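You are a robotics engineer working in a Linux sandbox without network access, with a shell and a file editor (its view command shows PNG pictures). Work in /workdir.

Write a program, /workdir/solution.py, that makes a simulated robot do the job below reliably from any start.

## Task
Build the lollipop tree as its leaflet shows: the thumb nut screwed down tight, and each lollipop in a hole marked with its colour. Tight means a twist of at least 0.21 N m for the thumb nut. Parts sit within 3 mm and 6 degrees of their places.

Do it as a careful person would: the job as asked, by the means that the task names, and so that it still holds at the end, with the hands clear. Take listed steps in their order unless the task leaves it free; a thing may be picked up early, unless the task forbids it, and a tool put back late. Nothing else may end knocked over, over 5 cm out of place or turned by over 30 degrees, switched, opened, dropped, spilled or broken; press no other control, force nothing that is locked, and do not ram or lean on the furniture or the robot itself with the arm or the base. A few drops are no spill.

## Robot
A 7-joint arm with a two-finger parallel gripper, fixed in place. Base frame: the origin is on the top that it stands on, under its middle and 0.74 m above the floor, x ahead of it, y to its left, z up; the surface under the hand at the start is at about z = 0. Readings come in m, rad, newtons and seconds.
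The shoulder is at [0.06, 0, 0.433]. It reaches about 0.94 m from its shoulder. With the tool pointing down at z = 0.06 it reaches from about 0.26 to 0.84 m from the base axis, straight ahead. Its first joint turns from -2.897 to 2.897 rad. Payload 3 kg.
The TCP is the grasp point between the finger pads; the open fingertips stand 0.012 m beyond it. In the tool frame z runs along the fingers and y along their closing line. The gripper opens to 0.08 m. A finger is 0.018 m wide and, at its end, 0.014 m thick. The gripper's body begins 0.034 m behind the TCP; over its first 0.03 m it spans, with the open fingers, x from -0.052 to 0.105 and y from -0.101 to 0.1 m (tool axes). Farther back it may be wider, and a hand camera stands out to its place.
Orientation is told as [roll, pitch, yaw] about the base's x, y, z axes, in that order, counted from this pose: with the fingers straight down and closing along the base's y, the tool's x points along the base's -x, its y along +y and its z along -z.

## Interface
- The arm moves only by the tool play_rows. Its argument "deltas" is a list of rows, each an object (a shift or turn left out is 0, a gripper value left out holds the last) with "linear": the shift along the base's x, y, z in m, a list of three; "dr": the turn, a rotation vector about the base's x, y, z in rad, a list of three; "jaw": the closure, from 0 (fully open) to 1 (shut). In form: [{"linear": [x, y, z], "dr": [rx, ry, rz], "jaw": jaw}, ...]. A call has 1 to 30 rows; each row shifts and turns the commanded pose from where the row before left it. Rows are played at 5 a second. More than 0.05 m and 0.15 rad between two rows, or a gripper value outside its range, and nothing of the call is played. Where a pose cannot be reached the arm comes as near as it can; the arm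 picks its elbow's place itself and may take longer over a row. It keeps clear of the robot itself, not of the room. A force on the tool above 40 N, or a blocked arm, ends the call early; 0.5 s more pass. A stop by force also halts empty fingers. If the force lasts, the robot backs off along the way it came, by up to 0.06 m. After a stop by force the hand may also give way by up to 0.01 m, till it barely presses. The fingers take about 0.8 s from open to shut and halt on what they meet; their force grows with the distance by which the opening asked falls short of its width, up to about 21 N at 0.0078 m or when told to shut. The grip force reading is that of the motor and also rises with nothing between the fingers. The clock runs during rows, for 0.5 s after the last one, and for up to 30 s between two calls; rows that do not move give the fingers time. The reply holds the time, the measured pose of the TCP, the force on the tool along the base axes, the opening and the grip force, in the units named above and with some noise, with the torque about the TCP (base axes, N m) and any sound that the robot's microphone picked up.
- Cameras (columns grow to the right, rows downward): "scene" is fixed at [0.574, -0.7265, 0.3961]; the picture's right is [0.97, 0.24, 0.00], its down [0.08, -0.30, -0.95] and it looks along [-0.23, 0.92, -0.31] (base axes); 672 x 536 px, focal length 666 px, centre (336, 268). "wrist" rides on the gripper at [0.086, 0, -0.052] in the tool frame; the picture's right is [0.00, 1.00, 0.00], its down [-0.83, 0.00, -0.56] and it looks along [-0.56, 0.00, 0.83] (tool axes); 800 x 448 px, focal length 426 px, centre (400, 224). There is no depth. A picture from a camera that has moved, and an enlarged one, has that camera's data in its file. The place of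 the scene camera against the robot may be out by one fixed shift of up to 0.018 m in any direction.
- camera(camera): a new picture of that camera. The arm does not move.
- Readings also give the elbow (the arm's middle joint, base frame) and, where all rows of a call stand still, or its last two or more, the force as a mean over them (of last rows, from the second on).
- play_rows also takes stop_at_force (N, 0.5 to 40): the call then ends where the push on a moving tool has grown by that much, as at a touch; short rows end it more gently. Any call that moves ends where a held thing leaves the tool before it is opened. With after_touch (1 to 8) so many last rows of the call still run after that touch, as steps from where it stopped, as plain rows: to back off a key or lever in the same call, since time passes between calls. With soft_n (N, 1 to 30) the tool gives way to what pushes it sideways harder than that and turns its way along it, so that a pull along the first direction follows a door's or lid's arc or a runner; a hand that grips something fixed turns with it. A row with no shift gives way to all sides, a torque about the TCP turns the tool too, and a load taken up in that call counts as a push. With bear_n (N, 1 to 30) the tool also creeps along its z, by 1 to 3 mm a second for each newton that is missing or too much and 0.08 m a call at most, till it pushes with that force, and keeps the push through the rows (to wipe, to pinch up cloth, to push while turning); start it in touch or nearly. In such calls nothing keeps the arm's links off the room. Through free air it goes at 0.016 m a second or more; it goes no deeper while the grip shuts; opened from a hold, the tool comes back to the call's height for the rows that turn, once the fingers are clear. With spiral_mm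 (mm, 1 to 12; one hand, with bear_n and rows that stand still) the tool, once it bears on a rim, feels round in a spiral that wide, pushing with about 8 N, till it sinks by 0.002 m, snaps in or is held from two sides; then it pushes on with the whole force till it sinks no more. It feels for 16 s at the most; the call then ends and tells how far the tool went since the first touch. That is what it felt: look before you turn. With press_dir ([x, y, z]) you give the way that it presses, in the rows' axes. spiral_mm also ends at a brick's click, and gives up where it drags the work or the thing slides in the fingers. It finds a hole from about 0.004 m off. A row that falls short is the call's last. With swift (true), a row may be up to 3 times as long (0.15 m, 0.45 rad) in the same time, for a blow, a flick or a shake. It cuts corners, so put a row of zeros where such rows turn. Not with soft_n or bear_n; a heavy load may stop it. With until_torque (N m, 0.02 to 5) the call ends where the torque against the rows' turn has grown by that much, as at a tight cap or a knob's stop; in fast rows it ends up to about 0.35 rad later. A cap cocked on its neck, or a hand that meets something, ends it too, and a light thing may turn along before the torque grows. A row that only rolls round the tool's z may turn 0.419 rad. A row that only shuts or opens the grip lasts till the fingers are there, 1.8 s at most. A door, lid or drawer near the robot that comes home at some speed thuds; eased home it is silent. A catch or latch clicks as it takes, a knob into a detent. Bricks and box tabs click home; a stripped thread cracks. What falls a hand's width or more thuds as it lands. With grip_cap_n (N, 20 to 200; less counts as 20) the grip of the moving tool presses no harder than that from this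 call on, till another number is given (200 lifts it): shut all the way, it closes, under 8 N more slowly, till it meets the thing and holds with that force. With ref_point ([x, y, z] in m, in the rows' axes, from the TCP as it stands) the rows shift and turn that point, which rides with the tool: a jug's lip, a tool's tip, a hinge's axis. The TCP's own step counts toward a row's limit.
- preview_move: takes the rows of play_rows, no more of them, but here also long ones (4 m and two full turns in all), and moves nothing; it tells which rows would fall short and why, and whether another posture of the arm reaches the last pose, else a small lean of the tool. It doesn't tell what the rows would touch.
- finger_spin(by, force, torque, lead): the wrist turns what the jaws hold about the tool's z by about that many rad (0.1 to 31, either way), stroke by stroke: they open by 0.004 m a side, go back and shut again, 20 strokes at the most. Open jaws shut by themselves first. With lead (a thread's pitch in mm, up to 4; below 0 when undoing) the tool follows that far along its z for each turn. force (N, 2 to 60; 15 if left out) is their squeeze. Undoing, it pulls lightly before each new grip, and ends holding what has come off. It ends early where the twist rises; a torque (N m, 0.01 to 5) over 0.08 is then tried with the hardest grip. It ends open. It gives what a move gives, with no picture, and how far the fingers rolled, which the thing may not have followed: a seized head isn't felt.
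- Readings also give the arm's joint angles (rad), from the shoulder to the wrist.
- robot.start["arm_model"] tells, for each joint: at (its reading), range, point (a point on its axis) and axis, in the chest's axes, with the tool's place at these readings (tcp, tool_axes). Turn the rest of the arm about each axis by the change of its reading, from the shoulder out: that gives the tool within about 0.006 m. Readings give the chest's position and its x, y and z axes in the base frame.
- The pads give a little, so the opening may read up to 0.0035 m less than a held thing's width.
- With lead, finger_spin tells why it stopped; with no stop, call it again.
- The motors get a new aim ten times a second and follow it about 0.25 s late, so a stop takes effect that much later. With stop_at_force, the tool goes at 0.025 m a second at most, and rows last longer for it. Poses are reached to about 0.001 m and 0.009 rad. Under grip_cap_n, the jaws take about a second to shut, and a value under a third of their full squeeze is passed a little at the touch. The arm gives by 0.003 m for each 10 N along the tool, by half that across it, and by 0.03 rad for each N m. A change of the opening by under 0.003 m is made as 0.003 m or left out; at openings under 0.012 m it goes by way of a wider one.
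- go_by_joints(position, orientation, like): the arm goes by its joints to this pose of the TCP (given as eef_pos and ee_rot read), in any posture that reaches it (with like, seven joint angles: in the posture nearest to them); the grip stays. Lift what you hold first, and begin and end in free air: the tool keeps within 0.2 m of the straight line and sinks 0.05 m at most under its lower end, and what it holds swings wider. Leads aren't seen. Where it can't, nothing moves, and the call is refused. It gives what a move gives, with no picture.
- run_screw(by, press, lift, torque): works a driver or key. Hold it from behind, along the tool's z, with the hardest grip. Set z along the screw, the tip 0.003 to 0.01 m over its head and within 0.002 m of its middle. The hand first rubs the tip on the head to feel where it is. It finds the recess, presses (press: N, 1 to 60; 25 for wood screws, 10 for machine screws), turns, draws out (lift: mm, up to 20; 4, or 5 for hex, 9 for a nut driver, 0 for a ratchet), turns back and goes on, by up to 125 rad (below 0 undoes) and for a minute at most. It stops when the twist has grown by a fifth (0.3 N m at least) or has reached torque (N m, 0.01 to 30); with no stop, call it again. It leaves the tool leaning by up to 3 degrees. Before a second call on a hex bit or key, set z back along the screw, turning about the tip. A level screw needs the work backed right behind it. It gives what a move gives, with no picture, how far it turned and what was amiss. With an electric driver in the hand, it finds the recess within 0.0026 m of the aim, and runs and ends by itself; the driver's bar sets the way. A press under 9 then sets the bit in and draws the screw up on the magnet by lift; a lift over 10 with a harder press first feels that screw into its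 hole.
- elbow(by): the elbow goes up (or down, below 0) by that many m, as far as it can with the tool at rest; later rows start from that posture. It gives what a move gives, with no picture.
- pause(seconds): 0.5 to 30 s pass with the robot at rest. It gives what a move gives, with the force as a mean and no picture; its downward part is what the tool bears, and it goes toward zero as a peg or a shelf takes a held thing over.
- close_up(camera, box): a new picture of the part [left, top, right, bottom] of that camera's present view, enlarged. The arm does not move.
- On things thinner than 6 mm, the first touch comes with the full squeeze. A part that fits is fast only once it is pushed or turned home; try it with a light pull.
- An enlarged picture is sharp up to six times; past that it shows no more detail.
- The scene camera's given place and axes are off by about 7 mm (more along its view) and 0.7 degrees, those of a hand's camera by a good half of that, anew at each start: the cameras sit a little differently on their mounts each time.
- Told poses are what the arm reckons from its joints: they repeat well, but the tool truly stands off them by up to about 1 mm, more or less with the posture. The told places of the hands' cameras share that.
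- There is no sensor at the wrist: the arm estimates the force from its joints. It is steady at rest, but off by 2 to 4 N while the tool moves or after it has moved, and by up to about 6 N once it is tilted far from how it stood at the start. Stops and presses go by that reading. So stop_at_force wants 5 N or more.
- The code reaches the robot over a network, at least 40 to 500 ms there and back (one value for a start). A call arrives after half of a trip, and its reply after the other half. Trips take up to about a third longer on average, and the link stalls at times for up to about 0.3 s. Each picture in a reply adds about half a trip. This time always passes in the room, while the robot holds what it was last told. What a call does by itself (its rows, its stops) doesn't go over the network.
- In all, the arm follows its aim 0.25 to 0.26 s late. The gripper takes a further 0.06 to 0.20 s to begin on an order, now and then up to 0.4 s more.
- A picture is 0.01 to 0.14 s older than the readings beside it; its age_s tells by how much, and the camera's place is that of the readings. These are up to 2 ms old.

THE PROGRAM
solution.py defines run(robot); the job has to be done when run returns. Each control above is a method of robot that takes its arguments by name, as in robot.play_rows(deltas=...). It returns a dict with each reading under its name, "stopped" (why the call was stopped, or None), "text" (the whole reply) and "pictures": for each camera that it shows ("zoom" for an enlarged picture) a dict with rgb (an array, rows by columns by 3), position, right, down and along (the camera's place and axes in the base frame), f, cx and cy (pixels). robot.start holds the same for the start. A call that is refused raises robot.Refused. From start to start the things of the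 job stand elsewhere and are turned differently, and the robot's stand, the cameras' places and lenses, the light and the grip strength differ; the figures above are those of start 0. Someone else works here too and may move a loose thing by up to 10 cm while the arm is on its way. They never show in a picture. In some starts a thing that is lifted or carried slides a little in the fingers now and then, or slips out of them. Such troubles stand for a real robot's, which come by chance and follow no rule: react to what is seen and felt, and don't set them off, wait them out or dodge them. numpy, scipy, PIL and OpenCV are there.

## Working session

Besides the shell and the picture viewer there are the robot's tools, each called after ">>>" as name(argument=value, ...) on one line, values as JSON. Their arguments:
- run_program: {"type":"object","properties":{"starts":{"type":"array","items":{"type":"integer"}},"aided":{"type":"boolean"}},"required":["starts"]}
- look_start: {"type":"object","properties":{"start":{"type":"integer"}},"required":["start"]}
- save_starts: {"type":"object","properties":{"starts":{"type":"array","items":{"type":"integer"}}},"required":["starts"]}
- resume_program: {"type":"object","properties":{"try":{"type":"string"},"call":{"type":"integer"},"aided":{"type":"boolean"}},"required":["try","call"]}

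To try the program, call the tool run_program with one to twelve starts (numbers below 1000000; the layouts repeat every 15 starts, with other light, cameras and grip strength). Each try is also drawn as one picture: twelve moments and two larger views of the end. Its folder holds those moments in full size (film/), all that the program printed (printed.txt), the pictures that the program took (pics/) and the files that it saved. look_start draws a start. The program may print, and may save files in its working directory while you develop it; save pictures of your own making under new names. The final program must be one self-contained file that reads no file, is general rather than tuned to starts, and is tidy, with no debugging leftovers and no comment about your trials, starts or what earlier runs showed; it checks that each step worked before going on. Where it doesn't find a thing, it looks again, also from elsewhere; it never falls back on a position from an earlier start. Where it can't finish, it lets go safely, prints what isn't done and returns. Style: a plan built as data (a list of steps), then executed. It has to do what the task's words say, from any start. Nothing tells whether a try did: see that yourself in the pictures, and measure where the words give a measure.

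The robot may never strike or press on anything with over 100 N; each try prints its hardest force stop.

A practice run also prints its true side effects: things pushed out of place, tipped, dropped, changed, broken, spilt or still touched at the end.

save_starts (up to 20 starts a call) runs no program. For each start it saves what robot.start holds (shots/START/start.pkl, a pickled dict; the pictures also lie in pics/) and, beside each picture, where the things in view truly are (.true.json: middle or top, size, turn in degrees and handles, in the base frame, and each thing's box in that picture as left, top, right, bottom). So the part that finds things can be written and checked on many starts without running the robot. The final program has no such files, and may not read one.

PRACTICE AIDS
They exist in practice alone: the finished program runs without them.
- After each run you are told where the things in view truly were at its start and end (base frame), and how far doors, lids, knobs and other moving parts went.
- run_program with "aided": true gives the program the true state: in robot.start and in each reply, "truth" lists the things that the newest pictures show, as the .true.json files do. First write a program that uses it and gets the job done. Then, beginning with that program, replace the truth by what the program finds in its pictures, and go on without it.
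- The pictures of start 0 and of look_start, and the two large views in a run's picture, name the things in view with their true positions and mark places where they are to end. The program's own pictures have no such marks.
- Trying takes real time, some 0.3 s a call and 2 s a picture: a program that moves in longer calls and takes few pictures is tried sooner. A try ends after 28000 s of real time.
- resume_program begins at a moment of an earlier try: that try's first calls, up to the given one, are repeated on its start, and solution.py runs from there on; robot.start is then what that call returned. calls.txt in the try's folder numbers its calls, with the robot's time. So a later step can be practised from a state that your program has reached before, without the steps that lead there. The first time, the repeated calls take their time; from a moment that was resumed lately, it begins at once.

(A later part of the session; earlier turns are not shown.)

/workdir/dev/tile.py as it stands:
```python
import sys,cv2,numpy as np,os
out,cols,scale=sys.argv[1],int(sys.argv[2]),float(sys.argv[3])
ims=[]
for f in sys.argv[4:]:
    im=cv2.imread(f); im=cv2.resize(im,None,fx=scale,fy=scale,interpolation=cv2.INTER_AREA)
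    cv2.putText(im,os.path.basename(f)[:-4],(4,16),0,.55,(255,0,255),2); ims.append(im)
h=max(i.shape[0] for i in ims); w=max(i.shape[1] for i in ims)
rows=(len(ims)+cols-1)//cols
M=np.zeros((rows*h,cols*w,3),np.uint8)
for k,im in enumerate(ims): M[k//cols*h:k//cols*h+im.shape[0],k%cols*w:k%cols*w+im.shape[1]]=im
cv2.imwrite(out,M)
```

```bash
cd /workdir; cat > dev/kin.py <<'E'
import numpy as np
from scipy.spatial.transform import Rotation
DOWN=np.diag([-1.,1,-1])
SHOULDER=np.array([.06,0,.433])
LINKS=[(0,0,0),(0,0,-1),(0,.316,1),(.0825,0,1),(-.0825,.384,-1),(0,0,1),(.088,0,1)]
SIGN=np.array([1,1,1,-1,1,-1,1.]); ZERO=np.array([0,0,0,0,0,np.pi,np.pi/4])
LO=np.array([-2.86234,-1.72788,-2.86234,.10472,-2.86234,-.57596,-3.64774]);HI=np.array([2.86234,1.72788,2.86234,3.03687,2.86234,3.12414,2.07694])
def rot(axis,a):
    a=np.asarray(a,float);c,s=np.cos(a),np.sin(a)
    R=np.zeros(a.shape+(3,3));i,j=(axis+1)%3,(axis+2)%3
    R[...,axis,axis]=1;R[...,i,i]=c;R[...,j,j]=c;R[...,i,j]=-s;R[...,j,i]=s
    return R
def rx(a):return rot(0,a)
def ry(a):return rot(1,a)
def rz(a):return rot(2,a)
def frames(q):
    q=np.asarray(q,float)*SIGN+ZERO
    R=np.broadcast_to(np.eye(3),q.shape[:-1]+(3,3));p=np.broadcast_to(SHOULDER,q.shape[:-1]+(3,));out=[]
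    for k,(a,d,t) in enumerate(LINKS):
        p=p+a*R[...,0];R=R@rx(t*np.pi/2);p=p+d*R[...,2];R=R@rz(q[...,k]);out.append((p,R))
    out.append((p+.207*R[...,2],R@rz(.75*np.pi)))
    return out
def fk(q):return frames(q)[-1]
def ik(p,R,q7,margin=0.):
    """p (N,3), R (N,3,3), q7 (N,M) -> (N,M,4,7), ok"""
    p=p[:,None];R7=(R@rz(-.75*np.pi))[:,None];t7=q7+np.pi/4
    R6=R7@rz(-t7)@rx(-np.pi/2)
    v=SHOULDER-(p-.207*R7[...,2]-.088*R6[...,0])
    l1,l2=np.hypot(.0825,.316),np.hypot(.0825,.384)
    c=(l1*l1+l2*l2-(v*v).sum(-1))/(2*l1*l2)
    ok=np.abs(c)<1
    t4=np.arccos(np.clip(c,-1,1))+np.arctan2(-.316,-.0825)-np.arctan2(.384,-.0825)
    vx=-.0825*np.cos(t4)-.316*np.sin(t4)+.0825; vy=.0825*np.sin(t4)-.316*np.cos(t4)-.384
    v6=np.einsum('...ji,...j->...i',R6,v)
    s5=v6[...,2]/vx; ok&=np.abs(s5)<1
    a5=np.arcsin(np.clip(s5,-1,1));out=[]
    wrap=lambda a:(a+np.pi)%(2*np.pi)-np.pi
    for t5 in (a5,wrap(np.pi-a5)):
        t6=(np.arctan2(vy,vx*np.cos(t5))-np.arctan2(v6[...,1],v6[...,0])+1)%(2*np.pi)-1
        R3=R6@rz(-t6)@rx(-np.pi/2)@rz(-t5)@rx(np.pi/2)@rz(-t4)@rx(-np.pi/2)
        t1=np.arctan2(R3[...,1,2],R3[...,0,2]);t2=np.arccos(np.clip(R3[...,2,2],-1,1));t3=np.arctan2(R3[...,2,1],-R3[...,2,0])
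        for a in ((t1,t2,t3),(wrap(t1+np.pi),-t2,wrap(t3+np.pi))):
            out.append(np.stack([*a,t4,t5,t6,t7],-1))
    q=(np.stack(out,2)-ZERO)*SIGN
    return q,ok[...,None]&((q>LO+margin)&(q<HI-margin)).all(-1)
if __name__=='__main__':
    import time
    rng=np.random.default_rng(0);q=rng.uniform(LO,HI,(2000,7));q[:,3]=np.maximum(q[:,3],.5)
    p,R=fk(q);t=time.time();s,ok=ik(p,R,q[:,6:7]);print((np.abs(s[:,0]-q[:,None]).max(-1).min(-1)<1e-5).mean())
    t=time.time();s,ok=ik(p,R,np.broadcast_to(np.linspace(LO[6],HI[6],48),(2000,48)));print(time.time()-t,ok.mean())
    print(fk([0.813, -0.169, 0.033, 2.684, 0.009, 0.627, 0.838]))
E
python3 dev/kin.py
cat > dev/h.py <<'E'
import numpy as np,time,pickle
from kin import *
D=np.radians
def pose(r): return np.array(r['eef_pos']), Rotation.from_euler('xyz',r['ee_rot']).as_matrix()@DOWN
class H:
    def __init__(s,robot):
        s.robot=robot;s.r=robot.start;s.log=[];s.n=0;s.truth=robot.start.get('truth');s.cmd=pose(s.r)
    def call(s,n,quiet=False,**k):
        t=time.time();r=getattr(s.robot,n)(**k);s.n+=1
        if 'eef_pos' in r:
            s.r=r
            print(s.n,n,'%.1fs'%(time.time()-t),' | '.join(l for l in r['text'].split('\n') if not l.startswith(('chest','elbow','joints allow'))))
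        elif n=='preview_move': print(s.n,r['text'])
        if r.get('truth'): s.truth=r['truth']
        s.log.append((n,k,r,{a:b for a,b in s.r.items() if a not in('pictures',)}))
        return r
    def save(s): pickle.dump(s.log,open('log.pkl','wb'))
    def move(s,p,R=None,jaw=None,step=.04,still=0,**k):
        p0,Ra=pose(s.r)
        if R is None:R=Ra
        d=np.array(p)-p0;w=Rotation.from_matrix(R@Ra.T).as_rotvec()
        n=int(max(np.linalg.norm(d)/step,np.linalg.norm(w)/.13))+1
        rows=[{'linear':list(d/n),'dr':list(w/n)} for i in range(n)]+[{}]*still
        if jaw is not None:rows[0]['jaw']=jaw
        print('   want',np.round(p,4))
        return s.call('play_rows',deltas=rows,**k)
    def jaw(s,j,**k): return s.call('play_rows',deltas=[{'jaw':j}],**k)
    def joints(s,p,R,like=None):
        k={} if like is None else {'like':[float(x) for x in like]}
        return s.call('go_by_joints',position=[float(x) for x in p],orientation=list(Rotation.from_matrix(R@DOWN).as_euler('xyz')),**k)
    def cam(s,c='wrist'):
        s.pic=s.call('camera',camera=c)['pictures'][c];return s.pic
    def zoom(s,pic,c,P,size):
        d=np.array(P)-pic['position'];z=d@pic['along'];u=pic['cx']+pic['f']*(d@pic['right'])/z;v=pic['cy']+pic['f']*(d@pic['down'])/z
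        h=pic['f']*size/z/2;Hh,W=pic['rgb'].shape[:2]
        return s.call('close_up',camera=c,box=[max(0,u-h),max(0,v-h),min(W,u+h),min(Hh,v+h)])['pictures']['zoom']
    def thing(s,name): return [t for t in s.truth if t['name']==name]
def look_pose(target,dist,az,elev):
    """tool pose whose camera looks at target from dist along azimuth az, elev below the horizon"""
    R=rz(az)@ry(-(np.pi/2-elev-D(34.2)))@DOWN
    al=R@np.array([-.5625,0,.8268]);c=np.array(target)-dist*al
    return c-R@np.array([.086,0,-.051]),R
E
cat > solution.py <<'E'
import sys; sys.path.insert(0,'/workdir/dev')
from h import *
def run(robot):
    h=H(robot); sc=robot.start['pictures']['scene']
    print(robot.start['truth'] if not isinstance(robot.start['truth'],list) else robot.start['truth'][:2])
    P=np.array([.5,-.27,.24]); d=P+[0,0,.06]-sc['position']; az=np.arctan2(d[1],d[0])
    h.move([.42,0,.33],DOWN)
    for yaw in (az-np.pi/2,az,az-np.pi):
        h.move(P,rz(yaw)@DOWN,still=2)
        h.call('close_up',camera='scene',box=[120,0,560,350])
        h.zoom(sc,'scene',P,.13)
    h.move(P,DOWN)
    h.cam();h.call('close_up',camera='wrist',box=[140,330,340,448])
    for j in (.4,.66,1.):
        h.jaw(j);h.cam()
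    h.call('close_up',camera='wrist',box=[300,330,500,448])
    h.jaw(0.)
    # lollipop
    for t,dist,a,e,size in [((.51,-.15,.01),.15,0,90,.11),((.51,-.15,.01),.2,-1,60,.11),((.51,-.15,.01),.2,1,60,.11),
        ((.262,.029,.013),.24,-0,90,.06),((.262,.029,.013),.24,-2.4,60,.06),
        ((.203,-.059,.025),.24,-2.4,60,.12),((.203,-.059,.025),.24,2.4,60,.12),
        ((.272,.173,.1),.3,2.0,56,.2),((.272,.173,.15),.2,0.3,90,.04),((.272,.173,.15),.2,2.0,56,.04),
        ((.064,.315,.03),.33,1.5,90,.2),((.064,.315,.03),.33,2.9,56,.2)]:
        p,R=look_pose(t,dist,a,D(e))
        print('LOOK',t,p)
        try:
            if h.r['eef_pos'][2]<.28: h.move([*h.r['eef_pos'][:2],.3])
            h.joints([p[0],p[1],max(p[2],.3)],R); h.move(p,R,still=2)
        except robot.Refused as e: print('refused',e); continue
        pic=h.cam();h.zoom(pic,'wrist',t,size)
    h.save()
E
```

```text
1.0
0.30156540870666504 0.18809375
(array([0.33095468, 0.30514328, 0.28862797]), array([[-9.99999965e-01, -2.39449307e-04, -1.15948320e-04],
       [-2.39387070e-04,  9.99999827e-01, -5.36474646e-04],
       [ 1.16076758e-04, -5.36446871e-04, -9.99999849e-01]]))
```

>>> run_program(starts=[0], aided=true)

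```text
start 0: the program ran to its end; ended at 72 s after 68 calls; force stops 0; side effects: none; picture: runs/004_start0/film.png
truly, at the start (base frame, m): lollipop tree foot middle [0.272, 0.173, 0.079], turned -45.0 degrees; large tier middle [0.064, 0.315, 0.03], turned -45.0 degrees; small tier middle [0.203, -0.059, 0.025], turned -157.0 degrees; red lollipop middle [0.632, -0.08, 0.008], turned 28.0 degrees; yellow lollipop middle [0.344, 0.286, 0.008], turned -159.0 degrees; red lollipop middle [0.345, -0.156, 0.008], turned -81.0 degrees; yellow lollipop middle [0.51, -0.15, 0.008], turned 44.0 degrees; red lollipop middle [0.394, 0.211, 0.008], turned 43.0 degrees; yellow lollipop middle [0.489, 0.144, 0.008], turned 15.0 degrees; red lollipop middle [0.177, 0.521, 0.008], turned -8.0 degrees; yellow lollipop middle [0.349, -0.064, 0.008], turned 78.0 degrees; green lollipop middle [0.677, 0.106, 0.008], turned -80.0 degrees; green lollipop middle [0.442, -0.105, 0.008], turned -7.0 degrees; green lollipop middle [0.56, 0.087, 0.008], turned 175.0 degrees; green lollipop middle [0.484, 0.208, 0.011], turned -75.0 degrees; thumb nut middle [0.262, 0.029, 0.013], turned 29.0 degrees
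truly, at the end (base frame, m): lollipop tree foot middle [0.272, 0.173, 0.079], turned -45.0 degrees; large tier middle [0.064, 0.315, 0.03], turned -45.0 degrees; small tier middle [0.203, -0.059, 0.025], turned -157.0 degrees; red lollipop middle [0.632, -0.08, 0.008], turned 28.0 degrees; yellow lollipop middle [0.344, 0.286, 0.008], turned -159.0 degrees; red lollipop middle [0.345, -0.156, 0.008], turned -81.0 degrees; yellow lollipop middle [0.51, -0.15, 0.008], turned 44.0 degrees; red lollipop middle [0.394, 0.211, 0.008], turned 43.0 degrees; yellow lollipop middle [0.489, 0.144, 0.008], turned 15.0 degrees; red lollipop middle [0.177, 0.521, 0.008], turned -8.0 degrees; yellow lollipop middle [0.349, -0.064, 0.008], turned 78.0 degrees; green lollipop middle [0.677, 0.106, 0.008], turned -80.0 degrees; green lollipop middle [0.442, -0.105, 0.008], turned -7.0 degrees; green lollipop middle [0.56, 0.087, 0.008], turned 175.0 degrees; green lollipop middle [0.484, 0.208, 0.011], turned -75.0 degrees; thumb nut middle [0.262, 0.029, 0.013], turned 29.0 degrees
.005, 0.005, 2.0] | ft_force: [-0.2, -1.3, -2.4] | moment: [0.31, -0.17, 0.12] | finger_gap: 0.08 | grip_force: 0.1 | joint angles: [1.36, -1.052, -0.986, 3.021, -0.942, 1.122, -0.749]
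   want [0.2829 0.1493 0.2645]
53 play_rows 0.6s clock: 62.5 | eef_pos: [0.2832, 0.1493, 0.2721] | ee_rot: [0.005, 0.003, 1.998] | ft_force: [-0.3, 0.3, -0.2] | moment: [0.08, -0.1, 0.06] | finger_gap: 0.08 | grip_force: 0.0 | joint angles: [1.4, -0.983, -1.101, 3.03, -1.04, 1.042, -0.716] | out of reach, approached as far as the arm can: row 1 (row 1: the arm would meet the robot's body; short by 0.007 m and 0.0 rad)
LOOK (0.064, 0.315, 0.03) [0.06699197 0.35719097 0.26948042]
   want [0.2832 0.1493 0.3   ]
56 play_rows 0.6s clock: 63.5 | eef_pos: [0.283, 0.1485, 0.2999] | ee_rot: [0.004, 0.003, 1.998] | ft_force: [-0.3, 0.3, -1.7] | moment: [-0.01, 0.1, -0.21] | finger_gap: 0.08 | grip_force: 0.1 | joint angles: [1.37, -1.063, -0.997, 3.016, -0.944, 1.14, -0.745]
57 go_by_joints 2.5s clock: 66.1 | eef_pos: [0.0666, 0.3571, 0.2996] | ee_rot: [0.0, 0.599, 1.499] | ft_force: [0.4, -0.6, 0.4] | moment: [0.12, -0.02, -0.17] | finger_gap: 0.08 | grip_force: 0.1 | joint angles: [1.592, -0.002, -0.051, 2.407, 0.023, 1.335, 0.028]
   want [0.067  0.3572 0.2695]
58 play_rows 1.3s clock: 67.3 | eef_pos: [0.0679, 0.3574, 0.2701] | ee_rot: [0.0, 0.597, 1.499] | ft_force: [2.0, 0.0, -0.4] | mean force: [2.08, 0.26, -1.05] | moment: [-0.2, 0.08, -0.12] | finger_gap: 0.08 | grip_force: 0.0 | joint angles: [1.583, 0.058, -0.045, 2.424, 0.024, 1.257, 0.023]
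LOOK (0.064, 0.315, 0.03) [0.15997923 0.2913502  0.2521904 ]
   want [0.0679 0.3574 0.3   ]
61 play_rows 0.8s clock: 68.2 | eef_pos: [0.0677, 0.3567, 0.3003] | ee_rot: [0.0, 0.595, 1.499] | ft_force: [-0.1, 1.4, 0.1] | moment: [-0.12, -0.06, -0.16] | finger_gap: 0.08 | grip_force: 0.2 | joint angles: [1.576, -0.005, -0.037, 2.41, 0.023, 1.333, 0.026]
62 go_by_joints 2.7s clock: 70.8 | eef_pos: [0.1598, 0.2917, 0.3002] | ee_rot: [-0.004, 0.002, 2.904] | ft_force: [0.7, 0.9, -2.8] | moment: [-0.06, 0.14, 0.06] | finger_gap: 0.08 | grip_force: 0.0 | joint angles: [1.756, -0.627, -0.628, 2.957, -0.515, 0.78, -1.299]
   want [0.16   0.2914 0.2522]
63 play_rows 1.3s clock: 72.1 | eef_pos: [0.1602, 0.2908, 0.2518] | ee_rot: [0.005, 0.005, 2.901] | ft_force: [-0.7, 1.9, -1.7] | mean force: [-0.66, 1.96, -1.99] | moment: [-0.22, -0.08, 0.01] | finger_gap: 0.08 | grip_force: 0.1 | joint angles: [1.78, -0.431, -0.686, 2.985, -0.531, 0.565, -1.302]
```

```bash
cd /workdir; cut -c1-420 runs/004_start0/printed.txt | sed 's/ft_force.*finger_gap/ gap/' | head -90; P=runs/004_start0/pics; ls $P | grep png | tr '\n' ' '; python3 dev/tile.py dev/t.png 3 1 $(ls $P/*zoom.png | head -6)
```

```text
[{'name': 'lollipop tree foot', 'centre': [0.272, 0.173, 0.079], 'size': [0.132, 0.132, 0.158], 'yaw': -45.0, 'tilt': 0, 'foot_top_z': [0.0, 0.158]}, {'name': 'large tier', 'centre': [0.064, 0.315, 0.03], 'size': [0.18, 0.18, 0.06], 'yaw': -45.0, 'tilt': 0, 'foot_top_z': [0.0, 0.06]}]
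   want [0.42 0.   0.33]
1 play_rows 1.5s clock: 2.5 | eef_pos: [0.4196, 0.0002, 0.3298] | ee_rot: [0.002, 0.001, 0.0] |  gap: 0.08 | grip_force: 0.1 | joint angles: [0.394, -0.459, -0.424, 2.789, -0.257, 0.794, 0.192]
   want [ 0.5  -0.27  0.24]
2 play_rows 1.9s clock: 5.1 | eef_pos: [0.5005, -0.2702, 0.2399] | ee_rot: [0.0, 0.003, 0.162] |  gap: 0.08 | grip_force: 0.1 | joint angles: [0.208, 0.304, -0.737, 2.328, 0.354, 0.616, -0.962]
   want [ 0.5  -0.27  0.24]
5 play_rows 2.5s clock: 8.9 | eef_pos: [0.5008, -0.2693, 0.2398] | ee_rot: [0.002, 0.0, 1.73] |  gap: 0.08 | grip_force: 0.0 | joint angles: [-0.079, 0.248, -0.457, 2.339, 0.194, 0.588, -2.414]
   want [ 0.5  -0.27  0.24]
8 play_rows 4.3s clock: 15.0 | eef_pos: [0.5013, -0.2698, 0.2402] | ee_rot: [-0.004, -0.005, -1.412] |  gap: 0.08 | grip_force: 0.0 | joint angles: [0.482, 0.426, -1.004, 2.311, 0.578, 0.677, 0.461]
   want [ 0.5  -0.27  0.24]
11 play_rows 2.4s clock: 18.0 | eef_pos: [0.4996, -0.2696, 0.2403] | ee_rot: [-0.002, 0.005, 0.002] |  gap: 0.08 | grip_force: 0.0 | joint angles: [0.225, 0.305, -0.754, 2.332, 0.356, 0.618, -0.801]
14 play_rows 0.8s clock: 19.3 | eef_pos: [0.4997, -0.2697, 0.2403] | ee_rot: [-0.002, 0.005, -0.002] |  gap: 0.048 | grip_force: 0.0 | joint angles: [0.225, 0.305, -0.754, 2.332, 0.356, 0.618, -0.798]
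16 play_rows 1.0s clock: 20.4 | eef_pos: [0.4997, -0.2697, 0.2403] | ee_rot: [-0.002, 0.003, -0.002] |  gap: 0.0269 | grip_force: 0.0 | joint angles: [0.225, 0.305, -0.754, 2.332, 0.356, 0.618, -0.798]
18 play_rows 0.9s clock: 21.7 | eef_pos: [0.4997, -0.2697, 0.2403] | ee_rot: [-0.002, 0.003, -0.002] |  gap: 0.0 | grip_force: 16.7 | joint angles: [0.225, 0.305, -0.754, 2.332, 0.356, 0.618, -0.798]
21 play_rows 0.9s clock: 23.4 | eef_pos: [0.4997, -0.2697, 0.2403] | ee_rot: [-0.002, 0.003, -0.002] |  gap: 0.08 | grip_force: 0.1 | joint angles: [0.225, 0.305, -0.754, 2.332, 0.358, 0.618, -0.798]
LOOK (0.51, -0.15, 0.01) [ 0.55238733 -0.15        0.06948004]
   want [ 0.4997 -0.2697  0.3   ]
22 play_rows 0.7s clock: 24.4 | eef_pos: [0.4994, -0.27, 0.2996] | ee_rot: [-0.002, 0.003, -0.002] |  gap: 0.08 | grip_force: 0.2 | joint angles: [0.298, 0.143, -0.85, 2.321, 0.155, 0.733, -0.658]
23 go_by_joints 1.6s clock: 26.4 | eef_pos: [0.5519, -0.1498, 0.2993] | ee_rot: [0.0, 0.597, 0.0] |  gap: 0.08 | grip_force: 0.2 | joint angles: [-0.113, 0.408, -0.145, 1.833, -0.091, 1.485, -0.229]
   want [ 0.5524 -0.15    0.0695]
24 play_rows 1.9s clock: 28.5 | eef_pos: [0.5531, -0.1501, 0.0704] | ee_rot: [0.002, 0.597, 0.002] |  gap: 0.08 | grip_force: 0.0 | joint angles: [-0.141, 0.848, -0.115, 1.775, -0.054, 1.105, -0.206]
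LOOK (0.51, -0.15, 0.01) [ 0.50024575 -0.13480866  0.1259937 ]
   want [ 0.5531 -0.1501  0.3   ]
27 play_rows 1.2s clock: 30.5 | eef_pos: [0.5525, -0.1503, 0.3] | ee_rot: [0.002, 0.595, 0.002] |  gap: 0.08 | grip_force: 0.2 | joint angles: [-0.117, 0.407, -0.141, 1.831, -0.091, 1.484, -0.23]
28 go_by_joints 1.4s clock: 32.4 | eef_pos: [0.5005, -0.1352, 0.3005] | ee_rot: [-0.002, 0.071, -1.0] |  gap: 0.08 | grip_force: 0.1 | joint angles: [-0.333, -0.03, 0.024, 2.468, 0.066, 0.761, 0.642]
   want [ 0.5002 -0.1348  0.126 ]
29 play_rows 1.8s clock: 34.4 | eef_pos: [0.4995, -0.1347, 0.1259] | ee_rot: [0.003, 0.075, -0.998] |  gap: 0.08 | grip_force: 0.1 | joint angles: [-0.387, 0.424, 0.079, 2.459, 0.056, 0.316, 0.63]
LOOK (0.51, -0.15, 0.01) [ 0.50024575 -0.16519134  0.1259937 ]
   want [ 0.4995 -0.1347  0.3   ]
32 play_rows 1.8s clock: 36.1 | eef_pos: [0.4993, -0.1339, 0.2993] | ee_rot: [0.003, 0.073, -0.998] |  gap: 0.08 | grip_force: 0.1 | joint angles: [-0.382, -0.031, 0.075, 2.473, 0.075, 0.756, 0.634]
33 go_by_joints 1.9s clock: 39.4 | eef_pos: [0.4999, -0.1654, 0.3002] | ee_rot: [0.003, 0.075, 1.002] |  gap: 0.08 | grip_force: 0.0 | joint angles: [-0.36, -0.017, 0.016, 2.463, -0.11, 0.719, -1.26]
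   want [ 0.5002 -0.1652  0.126 ]
34 play_rows 1.5s clock: 41.4 | eef_pos: [0.5007, -0.1651, 0.1265] | ee_rot: [-0.002, 0.07, 1.0] |  gap: 0.08 | grip_force: 0.0 | joint angles: [-0.29, 0.436, -0.065, 2.447, -0.15, 0.278, -1.204]
LOOK (0.262, 0.029, 0.013) [0.30434213 0.029      0.16248023]
   want [ 0.5007 -0.1651  0.3   ]
37 play_rows 0.9s clock: 43.2 | eef_pos: [0.5004, -0.1649, 0.2997] | ee_rot: [-0.002, 0.07, 1.0] |  gap: 0.08 | grip_force: 0.1 | joint angles: [-0.302, -0.019, -0.04, 2.466, -0.106, 0.71, -1.262]
38 go_by_joints 1.5s clock: 45.5 | eef_pos: [0.3043, 0.029, 0.3004] | ee_rot: [0.0, 0.597, 0.002] |  gap: 0.08 | grip_force: 0.0 | joint angles: [-0.806, -0.52, 0.929, 2.744, 0.368, 1.386, -0.271]
   want [0.3043 0.029  0.1625]
39 play_rows 1.6s clock: 47.3 | eef_pos: [0.3044, 0.0291, 0.1623] | ee_rot: [-0.002, 0.6, 0.0] |  gap: 0.08 | grip_force: 0.1 | joint angles: [-1.051, 0.264, 1.04, 2.779, -0.267, 0.859, 0.286]
LOOK (0.262, 0.029, 0.013) [0.29007314 0.05471539 0.16362474]
   want [0.3044 0.0291 0.3   ]
42 play_rows 1.0s clock: 48.9 | eef_pos: [0.3041, 0.0293, 0.2996] | ee_rot: [-0.002, 0.595, 0.0] |  gap: 0.08 | grip_force: 0.0 | joint angles: [-0.848, -0.548, 0.972, 2.744, 0.396, 1.395, -0.297]
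refused it found no way there; nothing moved
LOOK (0.203, -0.059, 0.025) [ 0.23107314 -0.03328461  0.17562474]
refused it found no way there; nothing moved
LOOK (0.203, -0.059, 0.025) [ 0.23107314 -0.08471539  0.17562474]
refused it found no way there; nothing moved
LOOK (0.272, 0.173, 0.1) [0.30614972 0.09838151 0.29732765]
43 go_by_joints 3.4s clock: 53.2 | eef_pos: [0.3063, 0.0991, 0.2996] | ee_rot: [-0.002, 0.009, 1.998] |  gap: 0.08 | grip_force: 0.1 | joint angles: [1.293, -1.292, -1.133, 3.002, -1.11, 1.356, -0.833]
   want [0.3061 0.0984 0.2973]
44 play_rows 1.4s clock: 54.4 | eef_pos: [0.3059, 0.0977, 0.298] | ee_rot: [0.005, -0.002, 1.999] |  gap: 0.08 | grip_force: 0.0 | joint angles: [1.274, -1.269, -1.133, 3.004, -1.094, 1.332, -0.852]
LOOK (0.272, 0.173, 0.15) [0.31247017 0.18551889 0.25948014]
47 go_by_joints 2.3s clock: 57.2 | eef_pos: [0.3127, 0.1853, 0.2997] | ee_rot: [-0.005, 0.6, 0.3] |  gap: 0.08 | grip_force: 0.0 | joint angles: [0.766, -0.136, -0.215, 2.566, 0.119, 1.295, 0.194]
   want [0.3125 0.1855 0.2595]
48 play_rows 1.1s clock: 58.5 | eef_pos: [0.3122, 0.1853, 0.26] | ee_rot: [0.007, 0.592, 0.304] |  gap: 0.08 | grip_force: 0.1 | joint angles: [0.764, -0.049, -0.211, 2.597, 0.148, 1.171, 0.157]
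LOOK (0.272, 0.173, 0.15) [0.2828617  0.14926675 0.26445181]
   want [0.3122 0.1853 0.3   ]
51 play_rows 0.7s clock: 59.5 | eef_pos: [0.3122, 0.1856, 0.3003] | ee_rot: [0.007, 0.588, 0.304] |  gap: 0.08 | grip_force: 0.1 | joint angles: [0.756, -0.148, -0.204, 2.576, 0.124, 1.283, 0.19]
52 go_by_joints 1.5s clock: 61.8 | eef_pos: [0.2827, 0.1495, 0.2997] | ee_rot: [-0.005, 0.005, 2.0] |  gap: 0.08 | grip_force: 0.1 | joint angles: [1.36, -1.052, -0.986, 3.021, -0.942, 1.122, -0.749]
   want [0.2829 0.1493 0.2645]
53 play_rows 0.6s clock: 62.5 | eef_pos: [0.2832, 0.1493, 0.2721] | ee_rot: [0.005, 0.003, 1.998] |  gap: 0.08 | grip_force: 0.0 | joint angles: [1.4, -0.983, -1.101, 3.03, -1.04, 1.042, -0.716] | out of reach, approached as far as the arm can: row 1 (row 1: the arm would meet the robot's body; short by 0.007 m and 0.0 rad)
LOOK (0.064, 0.315, 0.03) [0.06699197 0.35719097 0.26948042]
   want [0.2832 0.1493 0.3   ]
56 play_rows 0.6s clock: 63.5 | eef_pos: [0.283, 0.1485, 0.2999] | ee_rot: [0.004, 0.003, 1.998] |  gap: 0.08 | grip_force: 0.1 | joint angles: [1.37, -1.063, -0.997, 3.016, -0.944, 1.14, -0.745]
57 go_by_joints 2.5s clock: 66.1 | eef_pos: [0.0666, 0.3571, 0.2996] | ee_rot: [0.0, 0.599, 1.499] |  gap: 0.08 | grip_force: 0.1 | joint angles: [1.592, -0.002, -0.051, 2.407, 0.023, 1.335, 0.028]
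   want [0.067  0.3572 0.2695]
58 play_rows 1.3s clock: 67.3 | eef_pos: [0.0679, 0.3574, 0.2701] | ee_rot: [0.0, 0.597, 1.499] |  gap: 0.08 | grip_force: 0.0 | joint angles: [1.583, 0.058, -0.045, 2.424, 0.024, 1.257, 0.023]
LOOK (0.064, 0.315, 0.03) [0.15997923 0.2913502  0.2521904 ]
   want [0.0679 0.3574 0.3   ]
61 play_rows 0.8s clock: 68.2 | eef_pos: [0.0677, 0.3567, 0.3003] | ee_rot: [0.0, 0.595, 1.499] |  gap: 0.08 | grip_force: 0.2 | joint angles: [1.576, -0.005, -0.037, 2.41, 0.023, 1.333, 0.026]
62 go_by_joints 2.7s clock: 70.8 | eef_pos: [0.1598, 0.2917, 0.3002] | ee_rot: [-0.004, 0.002, 2.904] |  gap: 0.08 | grip_force: 0.0 | joint angles: [1.756, -0.627, -0.628, 2.957, -0.515, 0.78, -1.299]
   want [0.16   0.2914 0.2522]
63 play_rows 1.3s clock: 72.1 | eef_pos: [0.1602, 0.2908, 0.2518] | ee_rot: [0.005, 0.005, 2.901] |  gap: 0.08 | grip_force: 0.1 | joint angles: [1.78, -0.431, -0.686, 2.985, -0.531, 0.565, -1.302]
000_scene.png 000_wrist.png 004_zoom.png 005_zoom.png 007_zoom.png 008_zoom.png 011_zoom.png 012_zoom.png 014_wrist.png 015_zoom.png 017_wrist.png 020_wrist.png 022_wrist.png 023_zoom.png 029_wrist.png 030_zoom.png 035_wrist.png 036_zoom.png 041_wrist.png 042_zoom.png 047_wrist.png 048_zoom.png 056_wrist.png 057_zoom.png 061_wrist.png 062_zoom.png 066_wrist.png 067_zoom.png 072_wrist.png 073_zoom.png 078_wrist.png 079_zoom.png 
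```

View /workdir/dev/t.png

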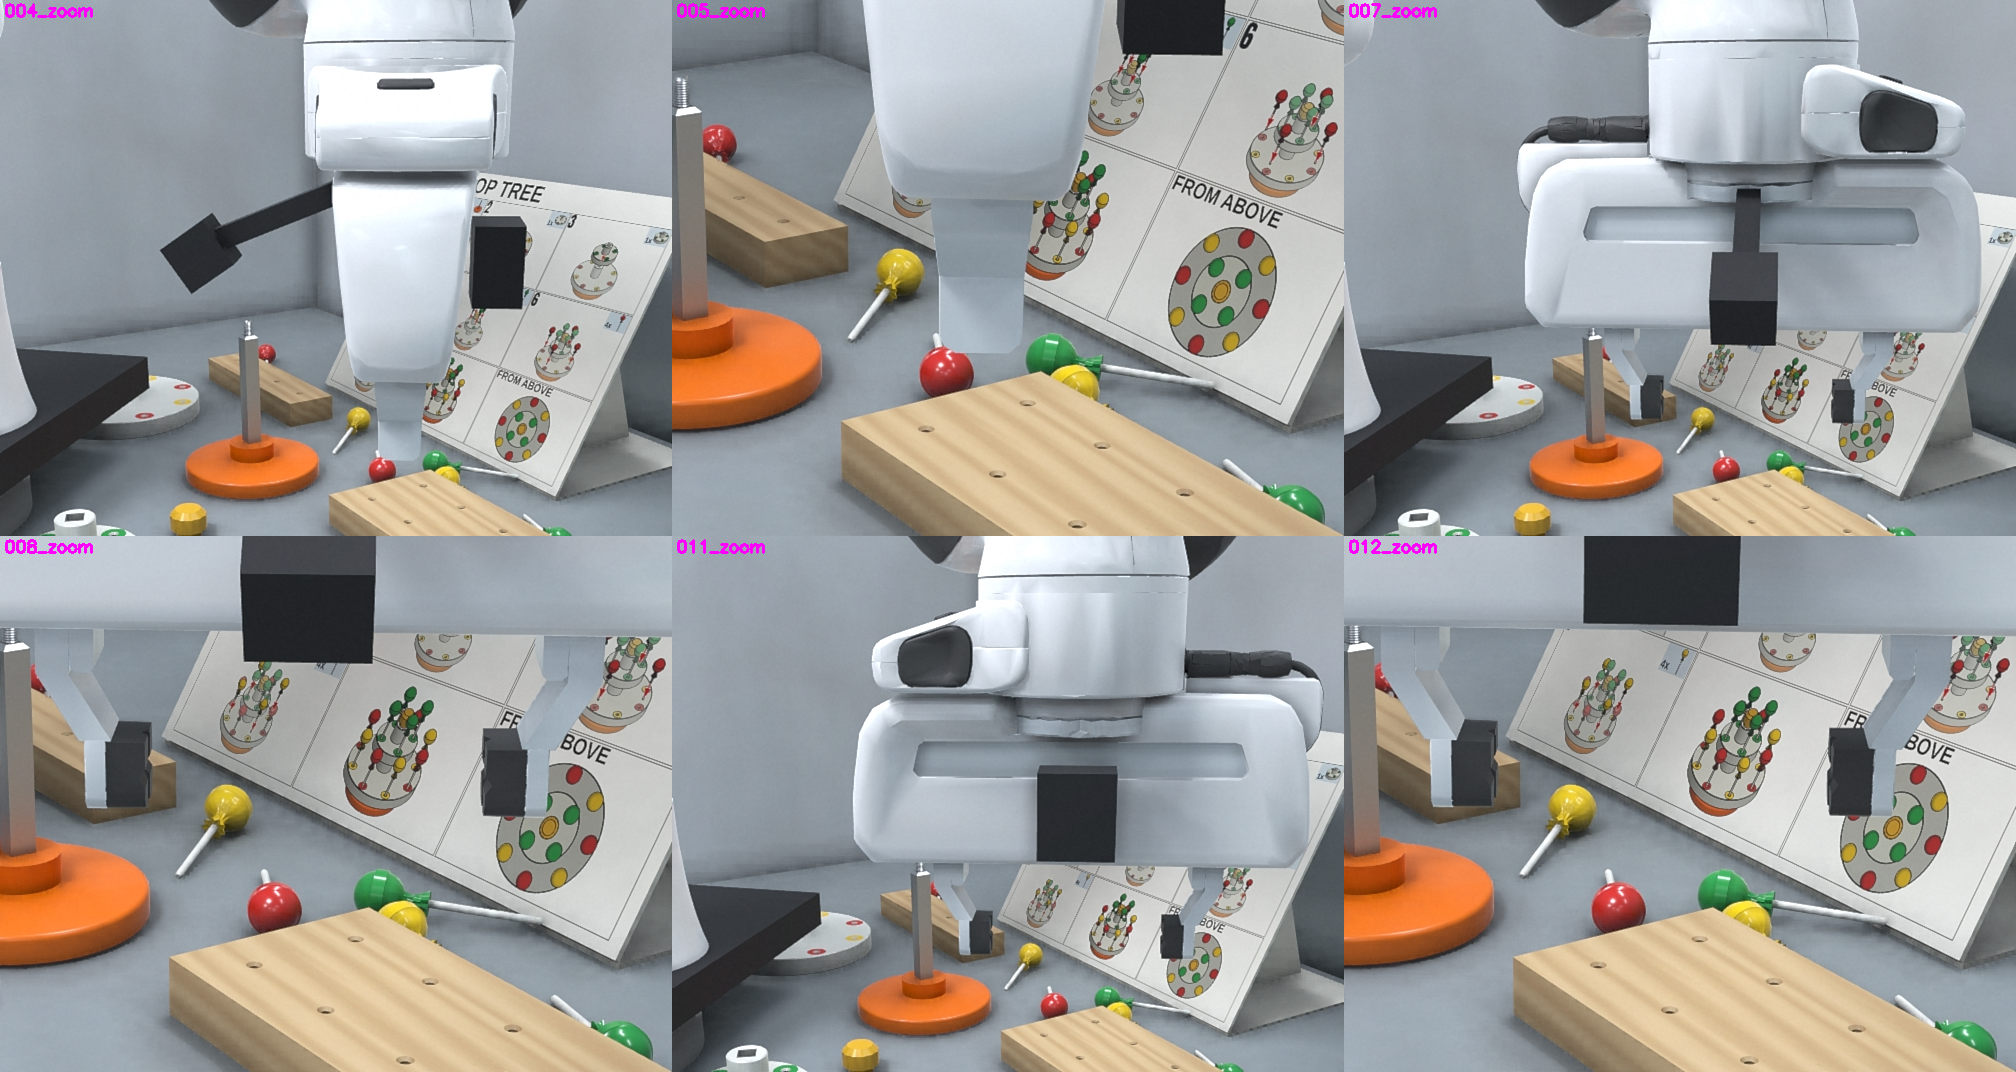

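```bash
cd /workdir; P=runs/004_start0/pics; python3 dev/tile.py dev/t.png 2 1 $P/015_zoom.png $P/020_wrist.png $P/023_zoom.png $P/030_zoom.png $P/036_zoom.png $P/048_zoom.png;  python3 dev/tile.py dev/t2.png 2 1 $P/056_wrist.png $P/057_zoom.png $P/062_zoom.png $P/067_zoom.png $P/072_wrist.png $P/079_zoom.png
```

```text
(no output)
```

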